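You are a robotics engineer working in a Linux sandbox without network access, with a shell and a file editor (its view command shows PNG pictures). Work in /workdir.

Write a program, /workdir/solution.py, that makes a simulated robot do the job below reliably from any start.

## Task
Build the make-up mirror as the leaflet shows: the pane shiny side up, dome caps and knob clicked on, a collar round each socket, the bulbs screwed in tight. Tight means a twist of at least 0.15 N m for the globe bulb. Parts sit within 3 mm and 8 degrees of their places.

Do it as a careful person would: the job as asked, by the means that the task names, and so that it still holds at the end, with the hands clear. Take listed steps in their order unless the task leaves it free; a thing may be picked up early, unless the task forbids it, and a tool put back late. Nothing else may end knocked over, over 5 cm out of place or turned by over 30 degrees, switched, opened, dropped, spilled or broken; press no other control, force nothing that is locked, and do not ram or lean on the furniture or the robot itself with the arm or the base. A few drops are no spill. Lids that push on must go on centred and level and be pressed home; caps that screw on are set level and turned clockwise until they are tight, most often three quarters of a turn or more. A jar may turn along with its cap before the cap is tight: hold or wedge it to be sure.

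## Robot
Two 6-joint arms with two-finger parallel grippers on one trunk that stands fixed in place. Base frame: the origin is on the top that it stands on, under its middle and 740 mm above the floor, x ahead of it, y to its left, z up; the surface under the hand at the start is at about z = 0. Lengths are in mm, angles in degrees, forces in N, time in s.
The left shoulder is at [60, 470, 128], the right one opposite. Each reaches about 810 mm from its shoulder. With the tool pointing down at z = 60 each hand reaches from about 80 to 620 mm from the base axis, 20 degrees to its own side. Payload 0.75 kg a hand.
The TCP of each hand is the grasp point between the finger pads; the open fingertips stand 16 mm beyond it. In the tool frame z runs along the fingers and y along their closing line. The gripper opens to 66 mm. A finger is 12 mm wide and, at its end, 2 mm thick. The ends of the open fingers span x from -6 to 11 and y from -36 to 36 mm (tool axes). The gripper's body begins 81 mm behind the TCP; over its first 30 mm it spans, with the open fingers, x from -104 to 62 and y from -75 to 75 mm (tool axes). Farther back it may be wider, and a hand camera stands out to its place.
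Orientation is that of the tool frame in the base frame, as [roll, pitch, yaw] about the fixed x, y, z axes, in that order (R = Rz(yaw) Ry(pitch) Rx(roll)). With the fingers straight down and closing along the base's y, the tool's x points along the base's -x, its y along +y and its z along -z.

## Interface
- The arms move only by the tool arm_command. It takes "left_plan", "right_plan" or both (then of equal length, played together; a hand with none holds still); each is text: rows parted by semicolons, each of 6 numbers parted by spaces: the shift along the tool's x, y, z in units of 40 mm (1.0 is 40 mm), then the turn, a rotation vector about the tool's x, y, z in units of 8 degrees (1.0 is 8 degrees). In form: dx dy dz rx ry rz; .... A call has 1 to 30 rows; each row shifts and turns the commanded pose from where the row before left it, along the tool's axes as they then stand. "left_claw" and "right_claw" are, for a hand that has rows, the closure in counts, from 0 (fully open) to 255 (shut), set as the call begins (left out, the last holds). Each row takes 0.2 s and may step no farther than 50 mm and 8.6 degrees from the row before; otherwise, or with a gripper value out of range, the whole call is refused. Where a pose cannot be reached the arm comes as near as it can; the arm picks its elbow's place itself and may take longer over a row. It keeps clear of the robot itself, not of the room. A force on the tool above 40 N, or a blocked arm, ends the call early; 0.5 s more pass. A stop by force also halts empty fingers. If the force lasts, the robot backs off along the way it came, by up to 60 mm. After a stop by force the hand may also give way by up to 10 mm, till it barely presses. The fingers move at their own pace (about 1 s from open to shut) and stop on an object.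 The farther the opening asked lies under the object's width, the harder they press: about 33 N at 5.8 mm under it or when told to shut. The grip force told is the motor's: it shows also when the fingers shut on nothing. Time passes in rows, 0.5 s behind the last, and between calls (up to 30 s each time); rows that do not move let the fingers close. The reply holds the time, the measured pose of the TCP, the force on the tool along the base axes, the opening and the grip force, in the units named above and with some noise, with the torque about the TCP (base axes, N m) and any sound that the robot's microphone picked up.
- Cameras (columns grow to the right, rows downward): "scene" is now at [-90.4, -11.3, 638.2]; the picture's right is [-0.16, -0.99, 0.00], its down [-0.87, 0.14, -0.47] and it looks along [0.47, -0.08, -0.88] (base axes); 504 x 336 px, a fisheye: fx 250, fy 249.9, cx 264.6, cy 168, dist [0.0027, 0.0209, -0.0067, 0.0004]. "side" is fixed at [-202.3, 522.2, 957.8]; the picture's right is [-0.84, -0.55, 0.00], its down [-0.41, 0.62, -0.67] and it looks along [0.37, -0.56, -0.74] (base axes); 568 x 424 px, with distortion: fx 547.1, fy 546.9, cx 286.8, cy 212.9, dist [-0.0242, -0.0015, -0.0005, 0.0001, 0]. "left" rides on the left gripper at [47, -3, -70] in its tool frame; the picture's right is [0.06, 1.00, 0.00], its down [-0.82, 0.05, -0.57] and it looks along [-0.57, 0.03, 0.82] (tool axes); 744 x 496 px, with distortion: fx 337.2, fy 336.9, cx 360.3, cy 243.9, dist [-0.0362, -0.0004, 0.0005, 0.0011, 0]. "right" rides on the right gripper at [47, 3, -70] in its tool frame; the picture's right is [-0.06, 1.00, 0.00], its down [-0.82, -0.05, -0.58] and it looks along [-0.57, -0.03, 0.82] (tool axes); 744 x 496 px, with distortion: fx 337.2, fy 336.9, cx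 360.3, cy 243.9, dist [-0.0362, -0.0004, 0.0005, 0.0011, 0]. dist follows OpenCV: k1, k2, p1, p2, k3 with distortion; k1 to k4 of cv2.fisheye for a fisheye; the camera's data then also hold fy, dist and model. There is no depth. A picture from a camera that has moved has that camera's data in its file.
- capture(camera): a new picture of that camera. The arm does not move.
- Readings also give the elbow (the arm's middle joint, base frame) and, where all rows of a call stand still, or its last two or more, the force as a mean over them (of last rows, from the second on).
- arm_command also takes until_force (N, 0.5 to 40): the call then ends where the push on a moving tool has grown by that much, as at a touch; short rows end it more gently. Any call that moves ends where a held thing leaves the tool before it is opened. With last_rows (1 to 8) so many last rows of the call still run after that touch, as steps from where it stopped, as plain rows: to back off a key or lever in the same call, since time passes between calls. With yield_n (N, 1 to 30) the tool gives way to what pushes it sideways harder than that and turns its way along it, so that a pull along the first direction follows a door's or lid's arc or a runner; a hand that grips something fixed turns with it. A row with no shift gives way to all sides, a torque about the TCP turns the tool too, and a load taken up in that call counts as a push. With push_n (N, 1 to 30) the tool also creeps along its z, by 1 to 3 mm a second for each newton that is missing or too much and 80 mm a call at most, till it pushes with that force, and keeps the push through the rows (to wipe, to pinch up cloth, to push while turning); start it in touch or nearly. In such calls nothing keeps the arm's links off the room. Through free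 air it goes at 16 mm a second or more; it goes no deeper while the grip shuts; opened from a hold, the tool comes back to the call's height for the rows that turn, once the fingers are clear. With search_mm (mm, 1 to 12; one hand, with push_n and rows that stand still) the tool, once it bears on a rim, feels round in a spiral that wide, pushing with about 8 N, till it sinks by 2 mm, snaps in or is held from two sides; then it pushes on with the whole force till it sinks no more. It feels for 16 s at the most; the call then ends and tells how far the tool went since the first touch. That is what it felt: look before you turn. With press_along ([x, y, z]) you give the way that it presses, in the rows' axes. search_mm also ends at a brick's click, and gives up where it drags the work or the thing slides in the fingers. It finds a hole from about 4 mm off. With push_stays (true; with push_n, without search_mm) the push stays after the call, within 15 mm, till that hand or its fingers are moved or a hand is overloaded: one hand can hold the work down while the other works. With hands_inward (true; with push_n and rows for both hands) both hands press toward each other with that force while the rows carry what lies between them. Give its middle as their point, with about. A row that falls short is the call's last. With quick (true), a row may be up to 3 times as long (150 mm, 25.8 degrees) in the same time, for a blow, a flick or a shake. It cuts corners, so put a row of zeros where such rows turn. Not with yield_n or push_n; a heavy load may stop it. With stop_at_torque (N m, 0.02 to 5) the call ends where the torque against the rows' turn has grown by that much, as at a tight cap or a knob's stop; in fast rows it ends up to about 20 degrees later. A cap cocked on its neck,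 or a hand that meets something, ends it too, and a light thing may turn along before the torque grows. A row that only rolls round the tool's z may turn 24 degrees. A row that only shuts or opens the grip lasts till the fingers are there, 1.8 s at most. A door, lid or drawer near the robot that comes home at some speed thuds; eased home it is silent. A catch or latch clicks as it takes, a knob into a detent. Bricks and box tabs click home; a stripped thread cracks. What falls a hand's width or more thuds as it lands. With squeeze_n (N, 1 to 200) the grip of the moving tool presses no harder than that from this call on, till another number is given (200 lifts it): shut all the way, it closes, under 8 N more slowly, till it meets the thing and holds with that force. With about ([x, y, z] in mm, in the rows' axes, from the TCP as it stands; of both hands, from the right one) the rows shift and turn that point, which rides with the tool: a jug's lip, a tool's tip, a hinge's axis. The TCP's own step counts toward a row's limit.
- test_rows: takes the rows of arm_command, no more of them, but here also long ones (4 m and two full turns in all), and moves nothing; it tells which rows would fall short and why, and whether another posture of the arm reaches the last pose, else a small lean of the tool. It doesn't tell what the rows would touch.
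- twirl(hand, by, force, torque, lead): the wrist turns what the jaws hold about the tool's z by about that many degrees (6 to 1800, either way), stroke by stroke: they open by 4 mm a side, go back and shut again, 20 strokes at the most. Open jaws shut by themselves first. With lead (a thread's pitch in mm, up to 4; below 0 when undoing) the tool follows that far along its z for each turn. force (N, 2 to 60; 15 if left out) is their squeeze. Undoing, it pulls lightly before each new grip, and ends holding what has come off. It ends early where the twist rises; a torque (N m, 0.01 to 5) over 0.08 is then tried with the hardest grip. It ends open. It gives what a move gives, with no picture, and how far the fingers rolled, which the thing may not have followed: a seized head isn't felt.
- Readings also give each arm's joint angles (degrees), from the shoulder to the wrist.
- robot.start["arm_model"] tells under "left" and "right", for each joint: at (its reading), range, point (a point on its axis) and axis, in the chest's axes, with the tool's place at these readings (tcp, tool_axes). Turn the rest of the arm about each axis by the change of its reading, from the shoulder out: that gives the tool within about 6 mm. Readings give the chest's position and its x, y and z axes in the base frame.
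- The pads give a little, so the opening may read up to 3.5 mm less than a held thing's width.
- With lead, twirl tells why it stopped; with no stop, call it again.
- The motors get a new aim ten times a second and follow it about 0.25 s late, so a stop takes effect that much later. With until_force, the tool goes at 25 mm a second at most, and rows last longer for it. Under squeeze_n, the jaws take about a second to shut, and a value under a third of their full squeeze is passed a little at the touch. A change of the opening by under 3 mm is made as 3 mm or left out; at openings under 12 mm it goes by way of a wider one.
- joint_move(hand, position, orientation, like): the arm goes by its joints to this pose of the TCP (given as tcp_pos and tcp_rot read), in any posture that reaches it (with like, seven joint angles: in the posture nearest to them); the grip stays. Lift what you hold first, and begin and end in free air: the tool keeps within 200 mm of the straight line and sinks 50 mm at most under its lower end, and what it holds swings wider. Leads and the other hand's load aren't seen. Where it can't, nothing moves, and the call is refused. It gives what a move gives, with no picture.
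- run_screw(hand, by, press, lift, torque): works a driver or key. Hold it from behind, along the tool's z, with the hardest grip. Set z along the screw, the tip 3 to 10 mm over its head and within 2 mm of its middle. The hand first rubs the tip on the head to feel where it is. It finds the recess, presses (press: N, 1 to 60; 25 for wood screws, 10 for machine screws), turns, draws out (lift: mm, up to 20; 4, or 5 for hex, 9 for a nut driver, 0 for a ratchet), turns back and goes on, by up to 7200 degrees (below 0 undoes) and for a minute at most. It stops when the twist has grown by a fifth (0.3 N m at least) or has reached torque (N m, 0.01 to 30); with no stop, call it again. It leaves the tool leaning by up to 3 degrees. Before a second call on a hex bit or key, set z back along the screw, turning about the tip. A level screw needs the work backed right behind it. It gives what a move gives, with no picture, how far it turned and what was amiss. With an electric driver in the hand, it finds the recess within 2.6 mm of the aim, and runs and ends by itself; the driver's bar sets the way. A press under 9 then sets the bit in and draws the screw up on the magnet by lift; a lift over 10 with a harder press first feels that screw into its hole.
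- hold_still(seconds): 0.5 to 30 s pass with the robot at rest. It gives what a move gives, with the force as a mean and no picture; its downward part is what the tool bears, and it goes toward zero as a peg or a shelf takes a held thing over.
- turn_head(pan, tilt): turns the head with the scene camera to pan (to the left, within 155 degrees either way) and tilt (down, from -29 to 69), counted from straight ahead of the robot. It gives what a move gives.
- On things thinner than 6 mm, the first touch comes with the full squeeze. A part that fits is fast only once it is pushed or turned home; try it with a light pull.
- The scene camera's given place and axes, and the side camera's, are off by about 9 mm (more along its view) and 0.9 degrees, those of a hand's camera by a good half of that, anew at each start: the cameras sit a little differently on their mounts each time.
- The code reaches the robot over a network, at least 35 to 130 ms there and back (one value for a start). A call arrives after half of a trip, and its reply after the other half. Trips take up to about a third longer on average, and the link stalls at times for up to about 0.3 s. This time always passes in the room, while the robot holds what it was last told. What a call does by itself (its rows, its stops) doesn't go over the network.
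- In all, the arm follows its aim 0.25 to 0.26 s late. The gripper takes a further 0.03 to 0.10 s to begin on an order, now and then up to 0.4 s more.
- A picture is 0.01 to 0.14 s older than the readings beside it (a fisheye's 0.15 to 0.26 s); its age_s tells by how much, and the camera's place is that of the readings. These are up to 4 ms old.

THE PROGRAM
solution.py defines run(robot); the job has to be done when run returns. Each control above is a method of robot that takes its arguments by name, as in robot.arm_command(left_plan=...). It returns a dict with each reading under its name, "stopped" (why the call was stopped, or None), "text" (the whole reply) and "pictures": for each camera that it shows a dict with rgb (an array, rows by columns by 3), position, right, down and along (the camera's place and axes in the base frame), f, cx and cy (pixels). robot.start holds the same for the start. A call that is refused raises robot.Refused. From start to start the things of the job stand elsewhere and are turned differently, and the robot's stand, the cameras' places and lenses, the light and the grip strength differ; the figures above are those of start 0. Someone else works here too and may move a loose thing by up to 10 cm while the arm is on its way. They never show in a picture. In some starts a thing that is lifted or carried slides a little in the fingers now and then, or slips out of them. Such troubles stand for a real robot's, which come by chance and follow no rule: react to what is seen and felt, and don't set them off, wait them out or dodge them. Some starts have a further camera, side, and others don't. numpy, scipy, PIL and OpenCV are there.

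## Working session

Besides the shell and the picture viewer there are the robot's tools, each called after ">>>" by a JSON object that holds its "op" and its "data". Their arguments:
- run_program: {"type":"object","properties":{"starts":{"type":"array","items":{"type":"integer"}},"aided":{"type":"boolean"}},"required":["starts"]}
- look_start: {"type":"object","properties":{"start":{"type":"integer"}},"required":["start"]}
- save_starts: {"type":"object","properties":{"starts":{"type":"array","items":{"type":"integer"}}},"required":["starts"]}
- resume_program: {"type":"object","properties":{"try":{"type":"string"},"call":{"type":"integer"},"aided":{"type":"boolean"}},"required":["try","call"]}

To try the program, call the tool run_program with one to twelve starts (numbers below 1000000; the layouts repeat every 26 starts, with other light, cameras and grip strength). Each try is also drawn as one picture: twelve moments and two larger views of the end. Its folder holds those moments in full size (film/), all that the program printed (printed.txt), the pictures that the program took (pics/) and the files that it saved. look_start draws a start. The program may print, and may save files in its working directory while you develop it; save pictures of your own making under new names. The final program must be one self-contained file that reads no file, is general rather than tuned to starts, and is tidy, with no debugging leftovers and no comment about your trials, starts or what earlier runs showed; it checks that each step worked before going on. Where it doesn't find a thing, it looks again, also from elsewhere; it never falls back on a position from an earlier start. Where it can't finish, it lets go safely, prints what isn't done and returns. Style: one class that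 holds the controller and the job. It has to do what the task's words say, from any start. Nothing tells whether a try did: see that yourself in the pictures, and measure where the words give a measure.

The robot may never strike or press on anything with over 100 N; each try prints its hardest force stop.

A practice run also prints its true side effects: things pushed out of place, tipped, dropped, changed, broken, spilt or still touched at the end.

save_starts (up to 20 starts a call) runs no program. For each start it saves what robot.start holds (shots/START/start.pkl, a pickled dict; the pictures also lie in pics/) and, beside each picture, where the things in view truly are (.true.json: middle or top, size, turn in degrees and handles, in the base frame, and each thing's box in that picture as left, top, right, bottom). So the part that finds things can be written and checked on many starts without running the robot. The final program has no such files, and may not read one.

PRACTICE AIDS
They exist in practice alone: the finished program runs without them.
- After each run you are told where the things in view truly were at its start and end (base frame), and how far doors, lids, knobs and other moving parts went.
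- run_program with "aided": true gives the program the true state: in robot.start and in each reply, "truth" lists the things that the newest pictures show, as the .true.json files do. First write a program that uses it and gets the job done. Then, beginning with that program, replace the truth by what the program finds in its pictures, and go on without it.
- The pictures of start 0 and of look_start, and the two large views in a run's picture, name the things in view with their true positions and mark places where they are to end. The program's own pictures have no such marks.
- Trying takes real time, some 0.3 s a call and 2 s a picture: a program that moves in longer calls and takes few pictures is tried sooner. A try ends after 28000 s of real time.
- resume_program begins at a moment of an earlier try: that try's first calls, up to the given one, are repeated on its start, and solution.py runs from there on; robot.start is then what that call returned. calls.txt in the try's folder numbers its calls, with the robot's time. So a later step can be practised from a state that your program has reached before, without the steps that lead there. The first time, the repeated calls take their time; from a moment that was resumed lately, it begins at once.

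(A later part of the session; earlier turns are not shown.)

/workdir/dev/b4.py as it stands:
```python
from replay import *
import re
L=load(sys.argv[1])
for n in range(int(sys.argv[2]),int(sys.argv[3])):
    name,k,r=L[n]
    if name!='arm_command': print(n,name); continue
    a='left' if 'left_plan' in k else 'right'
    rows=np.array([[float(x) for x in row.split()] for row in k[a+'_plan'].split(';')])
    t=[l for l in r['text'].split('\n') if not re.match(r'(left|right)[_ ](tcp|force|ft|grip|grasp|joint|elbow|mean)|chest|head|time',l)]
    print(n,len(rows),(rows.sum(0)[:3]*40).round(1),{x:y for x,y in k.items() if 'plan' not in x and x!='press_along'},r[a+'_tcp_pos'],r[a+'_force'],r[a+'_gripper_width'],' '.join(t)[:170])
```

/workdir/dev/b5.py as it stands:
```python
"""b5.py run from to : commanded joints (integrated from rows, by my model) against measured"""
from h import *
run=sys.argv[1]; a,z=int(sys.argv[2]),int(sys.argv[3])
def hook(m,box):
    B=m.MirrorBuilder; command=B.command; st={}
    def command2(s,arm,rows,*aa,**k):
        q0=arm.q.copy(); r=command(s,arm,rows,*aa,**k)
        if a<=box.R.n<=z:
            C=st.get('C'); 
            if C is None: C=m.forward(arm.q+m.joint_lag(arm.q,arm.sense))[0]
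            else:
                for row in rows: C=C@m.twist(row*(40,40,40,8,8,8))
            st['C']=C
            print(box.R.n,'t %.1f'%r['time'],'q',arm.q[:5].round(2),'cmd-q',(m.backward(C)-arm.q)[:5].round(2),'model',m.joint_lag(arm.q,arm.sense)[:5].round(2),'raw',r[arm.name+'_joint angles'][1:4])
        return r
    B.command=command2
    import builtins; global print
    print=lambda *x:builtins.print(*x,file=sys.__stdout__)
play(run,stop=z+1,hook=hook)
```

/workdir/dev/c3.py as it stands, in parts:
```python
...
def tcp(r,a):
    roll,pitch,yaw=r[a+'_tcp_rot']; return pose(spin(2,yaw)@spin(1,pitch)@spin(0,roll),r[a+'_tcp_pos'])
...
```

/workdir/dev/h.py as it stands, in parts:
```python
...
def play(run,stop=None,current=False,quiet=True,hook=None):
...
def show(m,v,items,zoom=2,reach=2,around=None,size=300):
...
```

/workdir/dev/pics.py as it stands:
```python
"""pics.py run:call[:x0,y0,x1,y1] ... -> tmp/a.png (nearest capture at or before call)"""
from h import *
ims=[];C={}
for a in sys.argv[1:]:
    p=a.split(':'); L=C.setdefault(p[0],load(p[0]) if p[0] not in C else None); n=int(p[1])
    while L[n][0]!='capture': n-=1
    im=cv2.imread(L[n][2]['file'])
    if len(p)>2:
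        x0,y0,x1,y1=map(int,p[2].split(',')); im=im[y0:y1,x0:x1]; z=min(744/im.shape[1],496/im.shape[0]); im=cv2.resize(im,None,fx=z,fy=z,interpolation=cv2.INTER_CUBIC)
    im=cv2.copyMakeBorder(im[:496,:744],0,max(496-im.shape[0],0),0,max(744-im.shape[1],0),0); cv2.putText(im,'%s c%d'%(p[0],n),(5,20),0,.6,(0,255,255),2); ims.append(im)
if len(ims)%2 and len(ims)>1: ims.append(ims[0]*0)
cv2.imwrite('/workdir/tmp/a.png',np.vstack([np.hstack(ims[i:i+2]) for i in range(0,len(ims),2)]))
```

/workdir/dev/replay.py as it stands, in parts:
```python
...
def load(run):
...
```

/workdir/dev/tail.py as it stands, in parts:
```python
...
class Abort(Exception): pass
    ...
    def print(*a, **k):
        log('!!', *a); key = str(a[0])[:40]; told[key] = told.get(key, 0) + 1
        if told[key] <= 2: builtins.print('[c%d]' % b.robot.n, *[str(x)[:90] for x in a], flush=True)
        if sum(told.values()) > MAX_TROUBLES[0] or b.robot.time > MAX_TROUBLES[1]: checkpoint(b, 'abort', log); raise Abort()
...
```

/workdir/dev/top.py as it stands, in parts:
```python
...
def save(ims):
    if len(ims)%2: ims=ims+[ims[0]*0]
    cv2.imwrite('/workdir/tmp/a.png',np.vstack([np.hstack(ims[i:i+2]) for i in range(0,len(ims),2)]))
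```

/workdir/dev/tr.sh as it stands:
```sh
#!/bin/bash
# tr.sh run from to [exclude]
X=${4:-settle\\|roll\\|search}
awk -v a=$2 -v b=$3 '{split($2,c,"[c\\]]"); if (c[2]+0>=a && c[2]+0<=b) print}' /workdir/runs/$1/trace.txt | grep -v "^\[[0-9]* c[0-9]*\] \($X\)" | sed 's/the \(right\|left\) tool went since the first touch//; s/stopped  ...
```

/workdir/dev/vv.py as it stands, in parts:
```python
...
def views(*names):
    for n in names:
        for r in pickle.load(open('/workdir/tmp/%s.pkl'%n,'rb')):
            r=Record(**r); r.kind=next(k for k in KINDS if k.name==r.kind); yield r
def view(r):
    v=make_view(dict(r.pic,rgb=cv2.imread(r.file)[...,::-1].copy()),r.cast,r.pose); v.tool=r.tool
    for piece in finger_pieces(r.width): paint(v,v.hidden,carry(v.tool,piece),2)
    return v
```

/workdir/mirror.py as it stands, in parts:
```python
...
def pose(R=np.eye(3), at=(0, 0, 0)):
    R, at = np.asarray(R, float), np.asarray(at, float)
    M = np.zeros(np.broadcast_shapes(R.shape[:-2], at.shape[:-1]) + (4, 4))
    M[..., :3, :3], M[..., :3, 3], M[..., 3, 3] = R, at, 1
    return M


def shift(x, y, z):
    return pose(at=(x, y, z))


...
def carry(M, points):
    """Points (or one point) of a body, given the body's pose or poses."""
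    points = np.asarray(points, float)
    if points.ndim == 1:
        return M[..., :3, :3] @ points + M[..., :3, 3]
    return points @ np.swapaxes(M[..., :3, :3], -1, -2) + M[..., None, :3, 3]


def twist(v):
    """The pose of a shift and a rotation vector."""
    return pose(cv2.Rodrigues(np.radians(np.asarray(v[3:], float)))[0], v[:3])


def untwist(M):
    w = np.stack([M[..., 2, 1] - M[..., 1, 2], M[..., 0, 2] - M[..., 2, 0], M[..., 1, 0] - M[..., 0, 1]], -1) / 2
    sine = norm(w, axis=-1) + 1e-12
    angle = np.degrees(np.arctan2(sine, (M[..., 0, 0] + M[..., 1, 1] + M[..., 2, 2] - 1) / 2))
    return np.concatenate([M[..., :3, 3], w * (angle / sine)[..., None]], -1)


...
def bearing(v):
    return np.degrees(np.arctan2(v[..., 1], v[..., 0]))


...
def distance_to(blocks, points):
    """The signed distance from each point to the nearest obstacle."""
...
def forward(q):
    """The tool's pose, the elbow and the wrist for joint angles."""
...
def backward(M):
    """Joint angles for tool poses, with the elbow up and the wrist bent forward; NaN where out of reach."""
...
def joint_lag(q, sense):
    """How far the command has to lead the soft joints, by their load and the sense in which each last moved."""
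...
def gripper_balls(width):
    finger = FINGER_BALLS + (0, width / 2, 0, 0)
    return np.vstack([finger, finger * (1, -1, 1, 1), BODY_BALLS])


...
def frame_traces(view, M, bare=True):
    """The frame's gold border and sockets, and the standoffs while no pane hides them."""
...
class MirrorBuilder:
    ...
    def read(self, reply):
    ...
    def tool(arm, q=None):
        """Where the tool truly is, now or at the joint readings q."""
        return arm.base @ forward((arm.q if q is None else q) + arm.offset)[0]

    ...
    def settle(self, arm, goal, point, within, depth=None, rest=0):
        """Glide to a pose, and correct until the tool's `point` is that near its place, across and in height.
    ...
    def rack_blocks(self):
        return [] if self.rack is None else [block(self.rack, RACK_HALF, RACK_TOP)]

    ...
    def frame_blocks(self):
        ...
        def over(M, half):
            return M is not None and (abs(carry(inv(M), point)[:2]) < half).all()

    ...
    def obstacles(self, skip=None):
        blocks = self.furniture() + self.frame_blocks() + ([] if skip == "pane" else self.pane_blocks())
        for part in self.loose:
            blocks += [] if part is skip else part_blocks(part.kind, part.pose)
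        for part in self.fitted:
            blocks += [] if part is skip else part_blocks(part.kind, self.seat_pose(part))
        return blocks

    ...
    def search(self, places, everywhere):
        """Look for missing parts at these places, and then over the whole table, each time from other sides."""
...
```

```bash
cd /workdir/dev; python b4.py 022_start71 564 577 | cut -c1-120; OMP_NUM_THREADS=1 python b5.py 022_start71 565 576; python b4.py 022_start74 183 196 | cut -c1-120;  python b4.py 022_start74 429 437 | cut -c1-120; python pics.py 022_start74:429 022_start65:100 022_start65:104 022_start65:106
```

```text
564 4 [15.6  2.3  8.9] {} [330.8, 160.9, 121.0] [-2.7, -6.5, 1.6] 43.3 
565 6 [-5.5  0.2 -3.8] {} [328.6, 161.3, 115.1] [5.8, 12.3, 0.1] 43.3 
566 5 [-0.5 -1.3  0.4] {} [330.0, 161.2, 119.0] [-7.6, -16.5, -3.6] 43.3 
567 6 [2.6 0.1 2.8] {} [330.4, 162.1, 112.3] [3.3, 7.0, 0.1] 43.3 
568 6 [-1.5  0.2 -2.5] {} [329.8, 162.3, 114.3] [4.0, 9.8, -2.2] 43.3 
569 5 [-0.1 -0.5 -1.1] {} [329.6, 160.2, 116.1] [-5.4, -13.6, -3.6] 43.3 
570 5 [-0.3  0.1  1.6] {} [329.6, 163.8, 113.9] [4.5, 12.5, 1.1] 43.3 
571 6 [ 0.5 -1.2 -2.3] {} [329.5, 160.0, 112.7] [2.6, 5.7, -3.5] 43.3 
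572 6 [-2.8  0.1 -0.7] {} [329.3, 161.8, 118.3] [2.3, 9.4, -0.2] 43.3 
573 6 [ 2.4 -0.8  2.1] {} [328.8, 160.4, 112.5] [-2.9, -6.2, -4.3] 43.3 
574 6 [-2.9 -0.7 -0.9] {} [331.5, 161.5, 116.2] [3.5, 8.8, 0.3] 43.3 
575 5 [1.3 1.4 0.2] {} [331.6, 160.3, 115.2] [-2.7, -6.7, -3.6] 43.3 
576 5 [-0.3  1.9  0.4] {} [328.2, 163.5, 116.9] [0.6, 1.6, -0.2] 43.3 
565 t 1061.7 q [66.15 43.35 55.98  4.69 35.92] cmd-q [ 0.   -1.37 -0.56  0.01 -0.17] model [ 0.   -1.37 -0.56  0.01 -0.17] raw [43.4, 0.0, 55.9]
566 t 1063.3 q [66.02 43.37 55.14  4.71 36.85] cmd-q [ 0.03 -1.15 -0.23 -0.06 -0.74] model [ 0.   -1.37 -0.56  0.01 -0.17] raw [43.4, 0.0, 55.1]
567 t 1065.2 q [66.03 44.02 55.15  4.67 36.38] cmd-q [ 0.05 -1.56  0.07 -0.1  -0.85] model [ 0.   -1.38 -0.56  0.01 -0.17] raw [44.1, 0.0, 55.1]
568 t 1067.0 q [66.09 43.81 55.23  4.69 36.31] cmd-q [ 0.02 -1.77  0.31 -0.15 -0.88] model [ 0.   -1.38 -0.56  0.01 -0.17] raw [43.8, 0.0, 55.3]
569 t 1068.7 q [66.11 43.25 55.89  4.21 36.29] cmd-q [-0.04 -1.41 -0.11  0.28 -0.9 ] model [ 0.   -1.37 -0.56  0.01 -0.17] raw [43.3, 0.0, 55.8]
570 t 1070.3 q [66.13 44.01 55.09  4.84 35.96] cmd-q [-0.12 -1.83  0.27  0.09 -0.59] model [ 0.   -1.38 -0.56  0.01 -0.17] raw [43.9, 0.0, 55.2]
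571 t 1072.1 q [66.08 43.34 56.37  4.44 35.73] cmd-q [-0.16 -1.56 -0.64  0.29 -0.04] model [ 0.   -1.37 -0.56  0.01 -0.17] raw [43.4, 0.0, 56.1]
572 t 1073.9 q [66.1  43.53 54.94  4.68 36.99] cmd-q [-0.2  -1.49 -0.12  0.25 -0.75] model [ 0.   -1.37 -0.56  0.01 -0.17] raw [43.6, 0.0, 54.9]
573 t 1075.7 q [66.05 43.5  56.02  5.   36.16] cmd-q [-0.2  -1.38 -0.69 -0.11 -0.62] model [ 0.   -1.37 -0.56  0.01 -0.17] raw [43.5, 0.0, 56.0]
574 t 1077.5 q [65.94 43.55 55.5   4.69 36.01] cmd-q [-0.08 -1.33 -0.71 -0.16 -0.36] model [ 0.   -1.37 -0.56  0.01 -0.17] raw [43.5, 0.0, 55.5]
575 t 1079.2 q [65.92 43.52 55.55  4.45 36.37] cmd-q [ 0.05 -1.26 -0.79  0.03 -0.45] model [ 0.   -1.37 -0.56  0.01 -0.17] raw [43.6, 0.0, 55.5]
576 t 1080.8 q [66.24 43.61 55.3   4.76 36.05] cmd-q [-0.14 -1.26 -0.63 -0.09 -0.22] model [ 0.   -1.38 -0.56  0.01 -0.17] raw [43.6, 0.0, 55.3]
183 4 [  2.6   0.5 -27.5] {} [429.3, 80.8, 90.9] [3.0, -2.2, -6.9] 16.8 
184 6 [-1.  -0.8 14.2] {} [430.8, 80.2, 86.3] [7.7, -8.2, 0.1] 16.8 
185 5 [-0.6 -0.6  0.5] {} [430.4, 79.6, 87.1] [10.1, -11.9, 2.3] 16.8 
186 5 [-0.1 -0.9  1.3] {} [429.4, 80.8, 86.5] [-8.7, 9.7, -4.4] 16.8 
187 5 [0.2 0.8 0.8] {} [430.1, 79.3, 86.9] [-1.0, 0.5, -0.8] 16.8 
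188 5 [ 0.4 -0.8  1.2] {} [429.8, 80.2, 83.6] [6.2, -8.1, 0.5] 16.8 
189 5 [ 0.7  0.  -2. ] {} [430.3, 80.9, 86.1] [0.8, -1.5, -2.3] 16.8 
190 5 [-0.5  0.4  0.3] {} [430.5, 81.1, 83.8] [8.2, -9.3, 1.6] 16.8 
191 5 [-0.4  0.4 -2. ] {} [430.2, 80.8, 88.0] [-9.3, 10.9, -5.5] 16.8 
192 6 [-0.7  0.3  2.2] {} [430.2, 80.2, 83.2] [-0.7, 1.1, -2.5] 16.8 
193 6 [ 0.4 -0.2 -2.5] {} [431.1, 78.5, 89.1] [7.7, -8.0, 1.9] 16.8 
194 6 [-0.5 -2.3  3.3] {} [428.7, 81.8, 85.0] [-8.4, 9.0, -4.2] 16.8 
195 6 [ 0.6  2.  -0.7] {} [430.7, 78.3, 87.5] [4.8, -6.5, 0.8] 16.8 
429 capture
430 6 [ 5.1 -3.4 18.6] {} [335.3, -66.2, 47.0] [4.9, 10.1, 0.5] 64.8 
431 6 [-1.1  3.1 20. ] {} [332.2, -72.3, 32.6] [1.0, 1.5, 0.9] 64.8 
432 6 [-1.  -0.4  4.4] {} [332.2, -71.9, 32.3] [-4.0, -3.7, 4.7] 64.8 
433 6 [-0.5 -0.5  4.2] {} [332.4, -71.9, 32.3] [-2.8, -1.1, 10.1] 64.5 
434 6 [-0.5 -0.2  4.2] {} [332.3, -72.3, 32.4] [-0.5, 2.5, 15.0] 64.5 
435 6 [-0.9 -0.3  4.1] {} [332.4, -71.9, 32.1] [-10.3, -14.7, 16.2] 64.5 
436 6 [-0.4 -0.3  4.1] {} [332.7, -71.8, 32.1] [-1.1, 5.5, 21.6] 64.2 
```

View /workdir/tmp/a.png

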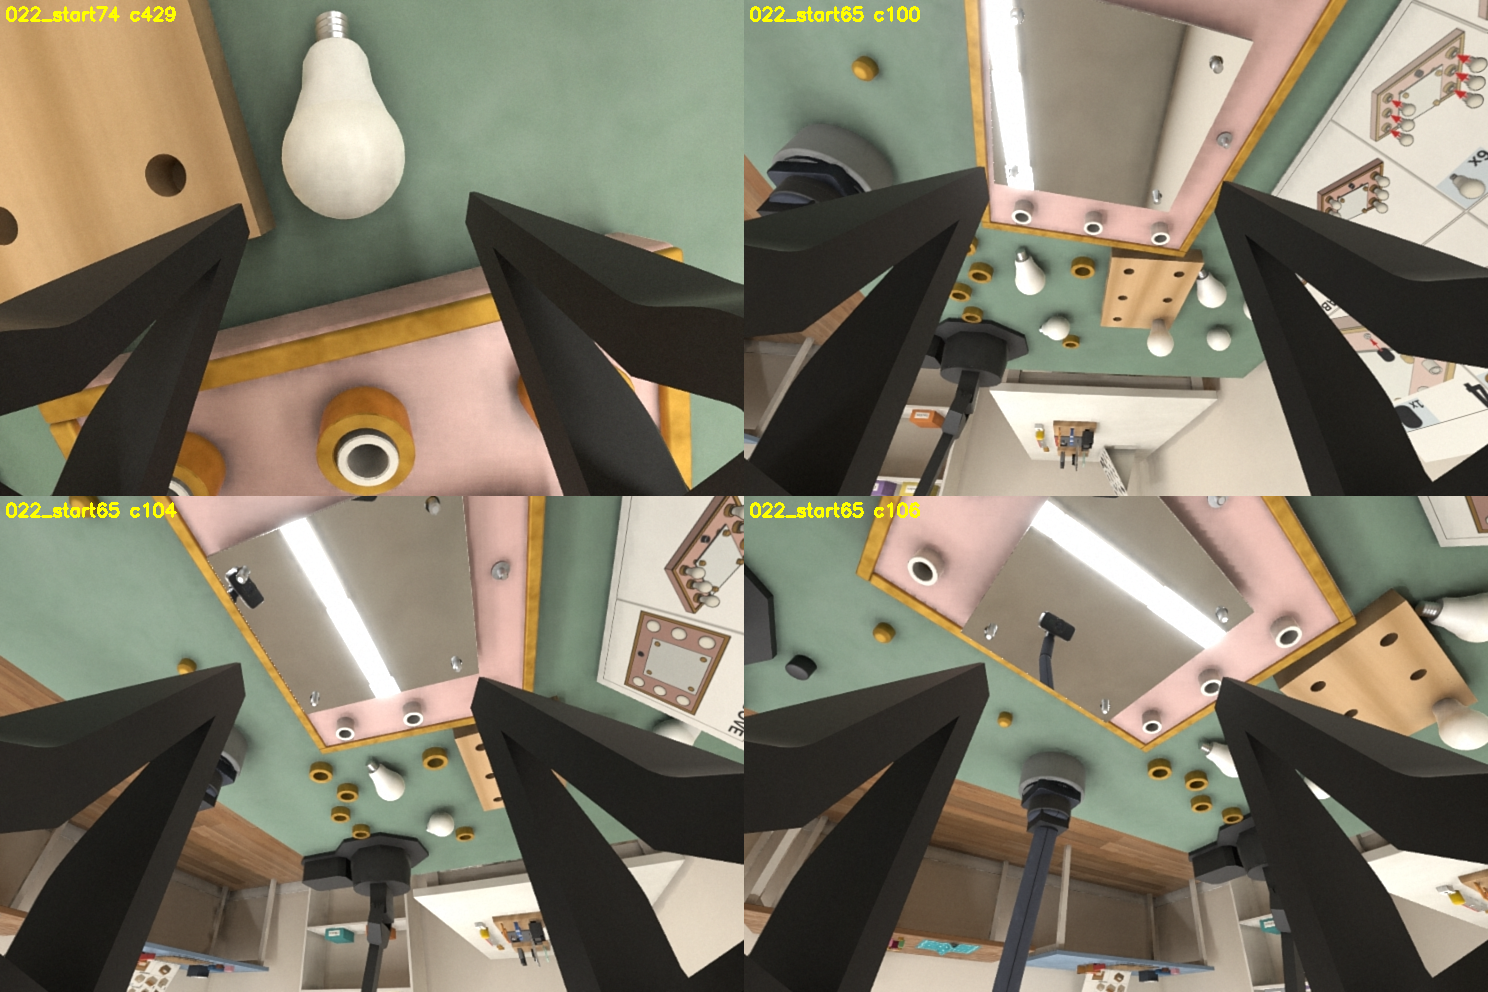

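```bash
cd /workdir/dev; cat > c7.py <<'E'
exec(open('c3.py').read().split('def fitit')[0])
import os
def joints(r,a): return backward(inv(shift(60,470*(1 if a=='left' else -1),128))@tcp(r,a))
ALL=[]
for run in sys.argv[1:]:
    L=load(run); last=None; prev={}; out={'left':[],'right':[]}
    for n,(name,k,r) in enumerate(L):
        if name=='arm_command' and 'left_tcp_pos' in r:
            a='left' if 'left_plan' in k else 'right'
            rows=np.array([[float(x) for x in row.split()] for row in k[a+'_plan'].split(';')])
            q0,q1=joints(last,a),joints(r,a)
            issettle=len(rows)>=5 and len(k)==1 and abs(rows[-1]).sum()>1e-4 and abs(rows[-4:-1]).sum()<1e-4
            if issettle:
                c=q0+joint_lag(q0,np.zeros(6)); C=forward(c)[0]
                for row in rows: C=C@twist(row*(40,40,40,8,8,8))
                e=backward(C)-c
                if a in prev and prev[a][0]==n-1 and abs(e).max()<2 and not r['stopped']:
                    out[a].append(np.r_[e,q1-q0,prev[a][1],(joint_lag(q0,np.ones(6))-joint_lag(q0,np.zeros(6))),q0,len(ALL)])
                s=-np.sign(backward(C)-backward(C@inv(twist(rows[-1]*(40,40,40,8,8,8)))))
                prev[a]=(n,s)
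        if 'left_tcp_pos' in r: last=r
    for a,D in out.items():
        D=np.array(D); ALL.append(D); txt=''
        for j in range(5):
            e,mv,ps=D[:,j],D[:,6+j],D[:,12+j]; s=np.sign(e); ok=abs(e)>0.05; over=(mv-e)*s
            rev=ok&(s!=ps); same=ok&(s==ps)
            txt+=' | %5.2f %5.2f'%(np.median(over[rev]) if rev.any() else 9,np.median(over[same]) if same.any() else 9)
        print(run[-2:],a[0],'%3d'%len(D),txt)
D=np.vstack(ALL); np.save('../tmp/settle.npy',D)
for j in range(5):
    e,mv,ps=D[:,j],D[:,6+j],D[:,12+j]; s=np.sign(e); over=(mv-e)*s
    for nm,sel in ('rev',(abs(e)>.05)&(s!=ps)),('same',(abs(e)>.05)&(s==ps)),('none',abs(e)<.035):
        print(j,nm,sel.sum(),'band',D[sel,18+j].mean().round(2),'e',np.percentile(abs(e[sel]),[50,90]),'over',np.percentile(over[sel],[10,25,50,75,90]))
E
python c7.py $(cd ../runs; ls -d 022_*)
```

```text
62 l  79  | -0.01  0.03 | -0.01  0.07 |  0.10  0.08 |  0.05  0.03 |  0.11  0.09
62 r  19  | -0.04  0.11 | -0.09  0.01 |  0.02  0.13 |  0.02  0.01 |  0.13  0.07
63 l  52  | -0.04 -0.00 | -0.01  0.08 |  0.16  0.36 |  0.03  0.08 |  0.10  0.20
63 r  98  | -0.08 -0.01 | -0.08 -0.02 |  0.17  0.01 |  0.02  0.11 |  0.07  0.21
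64 l 109  | -0.05 -0.02 | -0.03  0.04 |  0.06  0.05 |  0.05  0.04 |  0.07  0.13
64 r  46  | -0.02  0.00 | -0.08  0.01 |  0.33  0.09 |  0.06  0.08 |  0.29  0.38
65 l  51  | -0.07 -0.04 | -0.05 -0.00 |  0.06  0.16 | -0.01  0.03 |  0.04  0.26
65 r  95  | -0.05 -0.02 | -0.11 -0.00 |  0.16  0.11 |  0.07  0.23 |  0.12  0.22
66 l 115  | -0.08  0.03 | -0.03 -0.03 |  0.01  0.06 |  0.08  0.08 |  0.08  0.12
66 r  40  |  0.03 -0.09 | -0.08 -0.06 | -0.03  0.02 |  0.12  0.02 |  0.11  0.10
67 l  32  |  0.02  0.03 | -0.03  0.07 |  0.19  0.08 |  0.23  0.07 |  0.11  0.16
67 r  67  | -0.04  0.01 | -0.04  0.04 |  0.19  0.16 |  0.01  0.02 |  0.19  0.19
68 l 109  | -0.06 -0.02 | -0.08  0.05 |  0.10  0.00 |  0.02  0.03 | -0.01  0.09
68 r  49  | -0.13 -0.04 |  0.04 -0.05 |  0.07 -0.07 | -0.05 -0.05 |  0.27  0.01
69 l  37  | -0.10  0.01 | -0.11  0.00 | -0.05  0.01 | -0.04  0.18 | -0.04  0.06
69 r  67  | -0.08  0.02 | -0.06  0.05 | -0.00  0.06 |  0.07  0.19 |  0.03  0.06
71 l  55  | -0.06 -0.01 | -0.03  0.10 |  0.10  0.16 |  0.05  0.14 |  0.03  0.11
71 r 118  | -0.06  0.01 | -0.07 -0.01 |  0.09  0.01 |  0.05  0.02 |  0.12  0.12
72 l 116  | -0.07  0.04 | -0.06 -0.03 |  0.16  0.02 | -0.01  0.05 |  0.06  0.10
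72 r  56  | -0.07 -0.03 | -0.01  0.01 |  0.14  0.22 |  0.13  0.11 |  0.15  0.24
73 l  82  | -0.05 -0.05 | -0.04  0.01 |  0.09  0.09 |  0.07  0.08 |  0.12  0.11
73 r  48  | -0.01 -0.01 | -0.03  0.02 |  0.12 -0.02 |  0.09  0.02 |  0.06  0.18
74 l  85  | -0.04 -0.02 | -0.01  0.11 |  0.12  0.15 |  0.04  0.05 |  0.03  0.11
74 r  53  | -0.01 -0.09 | -0.03 -0.03 |  0.11  0.02 |  0.17  0.06 |  0.08  0.03
0 rev 344 band 0.08 e [0.11 0.22] over [-0.13 -0.09 -0.05  0.01  0.1 ]
0 same 515 band 0.08 e [0.09 0.19] over [-0.11 -0.07 -0.01  0.07  0.14]
0 none 626 band 0.08 e [0.02 0.03] over [-0.05 -0.03 -0.01  0.01  0.04]
1 rev 520 band 0.68 e [0.15 0.38] over [-0.18 -0.12 -0.04  0.05  0.19]
1 same 567 band 0.7 e [0.13 0.3 ] over [-0.13 -0.07  0.01  0.14  0.26]
1 none 439 band 0.68 e [0.02 0.03] over [-0.07 -0.04 -0.01  0.02  0.04]
2 rev 884 band 0.35 e [0.26 0.67] over [-0.18 -0.06  0.11  0.3   0.54]
2 same 520 band 0.35 e [0.17 0.45] over [-0.17 -0.06  0.07  0.25  0.41]
2 none 199 band 0.35 e [0.02 0.03] over [-0.1  -0.06 -0.01  0.04  0.12]
3 rev 796 band 0.12 e [0.16 0.43] over [-0.13 -0.05  0.05  0.16  0.28]
3 same 397 band 0.12 e [0.11 0.29] over [-0.09 -0.03  0.07  0.2   0.4 ]
3 none 357 band 0.12 e [0.02 0.03] over [-0.13 -0.05 -0.01  0.04  0.14]
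4 rev 896 band 0.13 e [0.24 0.56] over [-0.19 -0.05  0.08  0.27  0.47]
4 same 496 band 0.13 e [0.17 0.45] over [-0.13 -0.    0.12  0.3   0.45]
4 none 200 band 0.13 e [0.02 0.03] over [-0.23 -0.11 -0.    0.09  0.24]
```

```bash
cd /workdir/dev; cat > c8.py <<'E'
import numpy as np
np.set_printoptions(precision=2,suppress=True,linewidth=200)
D=np.load('../tmp/settle.npy')
E,M,PS=D[:,:5],D[:,6:11],D[:,12:17]
for j in range(5):
    ok=abs(E[:,j])>.04
    A=np.c_[E[ok,j],np.sign(E[ok,j]),PS[ok,j]]; x=np.linalg.lstsq(A,M[ok,j],rcond=None)[0]
    A2=np.c_[E[ok],np.sign(E[ok])*(abs(E[ok])>.04),PS[ok]]; x2=np.linalg.lstsq(A2,M[ok,j],rcond=None)[0]
    print(j,'gain,sign,prev',x,'sd e %.3f'%E[ok,j].std(),'sd err %.3f'%(M[ok,j]-E[ok,j]).std(),'res %.3f'%(M[ok,j]-A@x).std(),'| all',x2,'res %.3f'%(M[ok,j]-A2@x2).std())
print(np.corrcoef((M-E).T))
E
python c8.py; grep -h "settle" ../runs/022_*/trace.txt | wc -l; cat > c9.py <<'E'
import re,glob,sys,numpy as np,collections
N=[]
for f in glob.glob('/workdir/runs/%s_*/trace.txt'%sys.argv[1]):
    last=0; ls=open(f).readlines()
    for a,b in zip(ls,ls[1:]):
        if '] settle' in b and ('] measure_frame' in a or '] press 3' in a) : N.append(int(re.search(r'c(\d+)',b).group(1))-int(re.search(r'c(\d+)',a).group(1))-1)
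print(sorted(collections.Counter(N).items()),np.mean(N))
E
python c9.py 020; python c9.py 022
```

```text
0 gain,sign,prev [ 0.98 -0.01  0.02] sd e 0.130 sd err 0.096 res 0.094 | all [ 1.    0.02  0.01  0.02 -0.01 -0.01  0.    0.    0.    0.    0.02 -0.01 -0.   -0.   -0.  ] res 0.093
1 gain,sign,prev [0.94 0.02 0.03] sd e 0.219 sd err 0.164 res 0.162 | all [-0.03  0.86 -0.11 -0.   -0.08  0.01  0.02  0.01 -0.02 -0.01 -0.    0.02 -0.   -0.01 -0.  ] res 0.158
2 gain,sign,prev [1.43 0.01 0.01] sd e 0.379 sd err 0.319 res 0.273 | all [-0.13  0.1   1.44 -0.01 -0.05  0.03 -0.01  0.01  0.02  0.03  0.01 -0.02  0.01  0.01 -0.01] res 0.271
3 gain,sign,prev [1.4  0.02 0.04] sd e 0.253 sd err 0.237 res 0.212 | all [-0.12 -0.05 -0.06  1.4  -0.08  0.01  0.01  0.02  0.01  0.02 -0.    0.    0.01  0.04  0.  ] res 0.211
4 gain,sign,prev [1.47 0.01 0.03] sd e 0.328 sd err 0.285 res 0.238 | all [-0.04 -0.03 -0.18  0.03  1.34  0.    0.05  0.05 -0.    0.02 -0.   -0.02 -0.01 -0.    0.02] res 0.230
[[ 1.   -0.06 -0.   -0.19  0.01]
 [-0.06  1.   -0.36 -0.    0.13]
 [-0.   -0.36  1.    0.01 -0.7 ]
 [-0.19 -0.    0.01  1.    0.04]
 [ 0.01  0.13 -0.7   0.04  1.  ]]
983
[(1, 70), (2, 82), (3, 44), (4, 44), (5, 37), (6, 55), (7, 53), (8, 56), (9, 24), (10, 10), (11, 11), (12, 2)] 4.788934426229508
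[(1, 33), (2, 29), (3, 27), (4, 31), (5, 21), (6, 37), (7, 20), (8, 24), (9, 14), (10, 12), (11, 15), (12, 4)] 5.295880149812734
```

```bash
cd /workdir/dev; cat > c10.py <<'E'
from h import *
box=play('022_start74',stop=434); m=box.m; b=box.b; v=box.views[-1]; arm=b.right
print('rack',b.rack[:3,3],m.bearing(b.rack[:3,0]))
T=b.tool(arm); print(T, arm.width)
balls=m.gripper_balls(arm.width); P=m.carry(T,balls[:,:3])
for nm,bl in (('rack',b.rack_blocks()),('frame',b.frame_blocks()),('all',b.obstacles(skip=min(b.loose,key=lambda p:norm(p.pose[:3,3]-T[:3,3]))))): print(nm,(m.distance_to(bl,P)-balls[:,3])[:16])
cv2.imwrite('/workdir/tmp/a.png',show(m,v,[(m.rack_traces,b.rack),(lambda v,M:m.frame_traces(v,M,False),b.frame)],zoom=2))
E
time OMP_NUM_THREADS=1 python c10.py
```

```text
rack [ 430.4  -164.83    0.  ] 0.09332495927998129
[[ -0.2   -0.98  -0.08 326.08]
 [ -0.89   0.21  -0.4  -73.3 ]
 [  0.4   -0.01  -0.91  31.78]
 [  0.     0.     0.     1.  ]] 64.5
rack [70.69 71.88 69.13 70.64 68.39 68.09 71.11 78.88  5.7   6.89  2.7   5.31  6.13 12.63 21.81 39.34]
frame [49.49 54.85 43.61 49.86 38.41 30.53 24.14 31.64 63.58 68.94 58.12 64.37 53.79 46.42 39.72 42.36]
all [49.49 54.85 43.61 49.86 38.41 30.53 24.14 31.64  5.7   6.89  2.7   5.31  6.13 12.63 21.81 39.34]
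real	0m14.680s
user	0m14.591s
sys	0m0.068s
```

View /workdir/tmp/a.png

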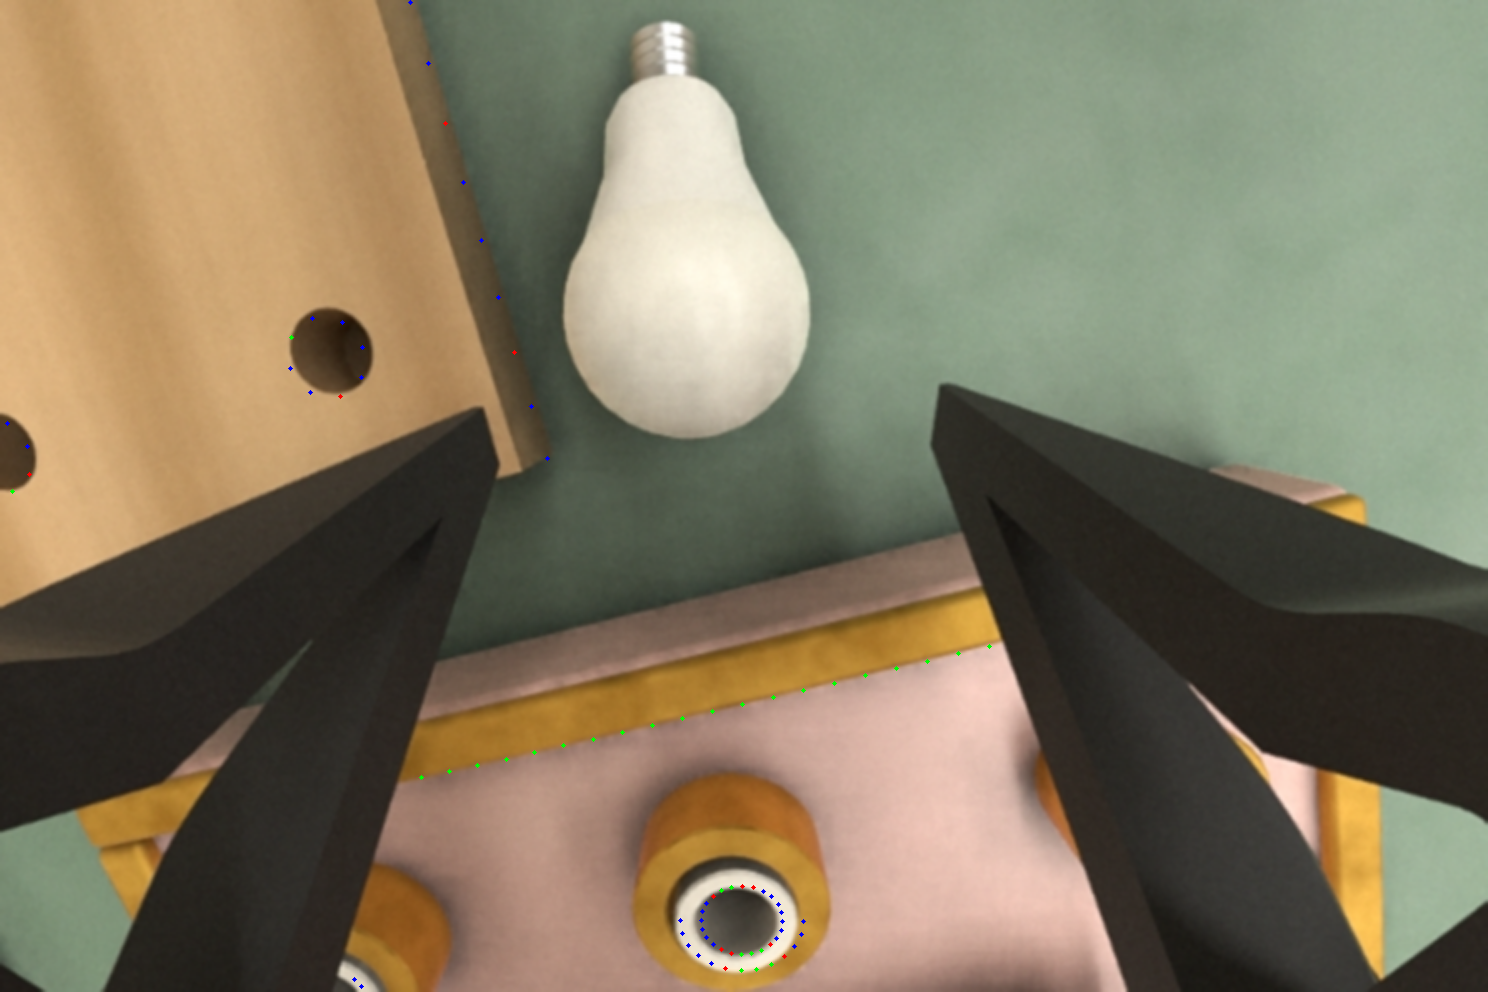

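```bash
cd /workdir/dev; cat > c11.py <<'E'
from h import *
import pickle
ims=[]; keep=[]
def hook(m,box):
    f=m.fit
    def g(view,tr,start,spread,*a):
        r=f(view,tr,start,spread,*a)
        if tr is m.pane_traces and spread[3]==3:
            seat=box.b.frame@m.shift(*m.PANE_SEAT,m.STANDOFF_TOP)
            print(run[-2:],view.n,r.count,'%.2f %.2f'%(r.share,r.whole),m.untwist(inv(seat)@r.pose),file=sys.__stdout__)
            keep.append((view,seat,r.pose))
        return r
    m.fit=g
for run in sys.argv[1:]:
    box=play(run,stop=108 if run.endswith('65') else 104,hook=hook); m=box.m
    if run.endswith('65'): cv2.imwrite('/workdir/tmp/a.png',np.hstack([show(m,keep[i][0],[(m.pane_traces,keep[i][1])],zoom=2)[:500,400:1150] for i in (0,3)]))
E
OMP_NUM_THREADS=1 python c11.py 022_start65 022_start62 022_start63 022_start64; W=150 ./tr.sh 022_start64 300 380 'track'
```

```text
65 100 95 0.62 0.57 [ 1.61  2.05  3.47 -0.38 -1.88  1.16]
65 100 98 0.64 0.58 [ 1.65  2.1   3.52 -0.41 -1.9   1.15]
65 100 97 0.63 0.58 [ 1.63  2.06  3.52 -0.34 -1.87  1.17]
65 104 125 0.81 0.74 [ 1.12  0.22  2.23  0.61 -1.24  0.1 ]
65 104 126 0.82 0.75 [ 1.14  0.23  2.3   0.56 -1.3   0.11]
65 104 129 0.84 0.77 [ 1.17  0.26  2.35  0.49 -1.32  0.11]
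65 106 117 0.84 0.70 [ 1.05  0.03  0.18 -0.22 -0.14  0.18]
65 106 119 0.86 0.71 [ 1.05  0.04  0.2  -0.25 -0.15  0.2 ]
65 106 118 0.85 0.70 [ 1.05  0.04  0.23 -0.25 -0.15  0.19]
62 95 127 0.84 0.76 [ 0.1   0.3  -0.57  0.07  0.36  0.16]
62 95 127 0.84 0.76 [ 0.09  0.3  -0.51  0.02  0.39  0.16]
62 95 127 0.84 0.76 [ 0.06  0.3  -0.47  0.01  0.4   0.16]
63 93 116 0.83 0.69 [ 1.06  0.32  0.21  0.41  0.07 -0.09]
63 93 117 0.84 0.70 [ 1.07  0.33  0.26  0.43  0.04 -0.09]
63 93 95 0.66 0.57 [ 1.41  0.61 10.28  0.6  -6.43 -0.21]
64 86 133 0.89 0.79 [-1.13  2.13 -0.65 -0.68  0.19  0.15]
64 86 133 0.89 0.79 [-1.13  2.14 -0.61 -0.72  0.16  0.16]
64 86 134 0.89 0.80 [-1.13  2.11 -0.58 -0.71  0.14  0.15]
[c300] pick True w 34.5
[c302] measure_grip [ 6.34 -0.02 18.11] [-0.39 0.01 -0.92]
[c302] measure_frame [364.35 154.24 0.4 ] -89.68
[c311] settle [0.45 0.74 0.13]
[c313] press 3 [-0.35 0.33 49.49] F [ 3.1 -0.35 7.25] w 34.3 
[c319] settle [0.03 0.17 0.6 ]
[c321] press 3 [-0.22 0.01 49.52] F [0.22 1.35 6.73] w 34.3 
[c327] settle [-0.21 -0.11 0.1 ]
[c329] press 3 [ 2.53 0.14 49.51] F [ 3.44 -0.83 7.31] w 34.3 
[c330] press 4 {'search_mm': 4} [ 0.66 1.31 47.68] F [ 0.51 -0.14 7.96] w 34.2 : [-1.3, 1.1, -1.8] 5 (left hand): it sank and bears again, or is held 
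[c331] press 4 [ 0.48 0.82 47.46] F [ 4.83 -0.5 8.11] w 34.2 
[c331] !! the collar does not enter its seat
[c334] measure_grip [ 5.53 0.12 17.57] [-0.26 -0. -0.97]
[c334] measure_frame [364.26 154.69 0.6 ] -89.67
[c336] measure_grip [ 5.57 0.18 17.48] [-0.26 -0.01 -0.96]
[c336] measure_frame [364.62 154.32 0.78] -89.46
[c338] settle [ 0.31 -0.07 -0.01]
[c340] press 3 [ 1.26 0.15 49.68] F [ 2.69 -0.74 7.42] w 34.2 
[c347] settle [-0.23 0.05 0.37]
[c349] press 3 [-0.18 0.34 49.46] F [ 2.01 -0.64 6.94] w 34.2 
[c354] settle [0.2 0.14 0.09]
[c356] press 3 [-0.72 1. 49.73] F [ 3.66 -0.8 7.02] w 34.2 
[c357] press 4 {'search_mm': 4} [ 1.84 4.32 49.75] F [ 1.39 -0.15 7.92] w 34.2 : [2.8, 3.2, -0.1]
[c357] !! the collar does not enter its seat
[c360] measure_grip [ 5.45 0.14 17.55] [-0.26 -0.01 -0.97]
[c360] measure_frame [364.48 154.67 0.39] -89.62
[c370] settle [ 0.55 -0.46 0.11]
[c372] press 3 [-0.95 -0.71 37.41] F [ 1.38 -0.55 4.32] w 34.2 
[c373] press 4 [-0.54 -0.38 31.8 ] F [ 2.51 -0.17 7.47] w 34.2 
[c376] measure_frame [364.7 154.44 0.35] -89.63
[c376] inspect collar 0 done True
[c376] insert DONE seat 0
[c376] plan collar left at [ 245. -177. -1.] lean 0 tilt 40 cost 6.6 
[c380] settle [ 0.91 -1.97 -1.31]
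```

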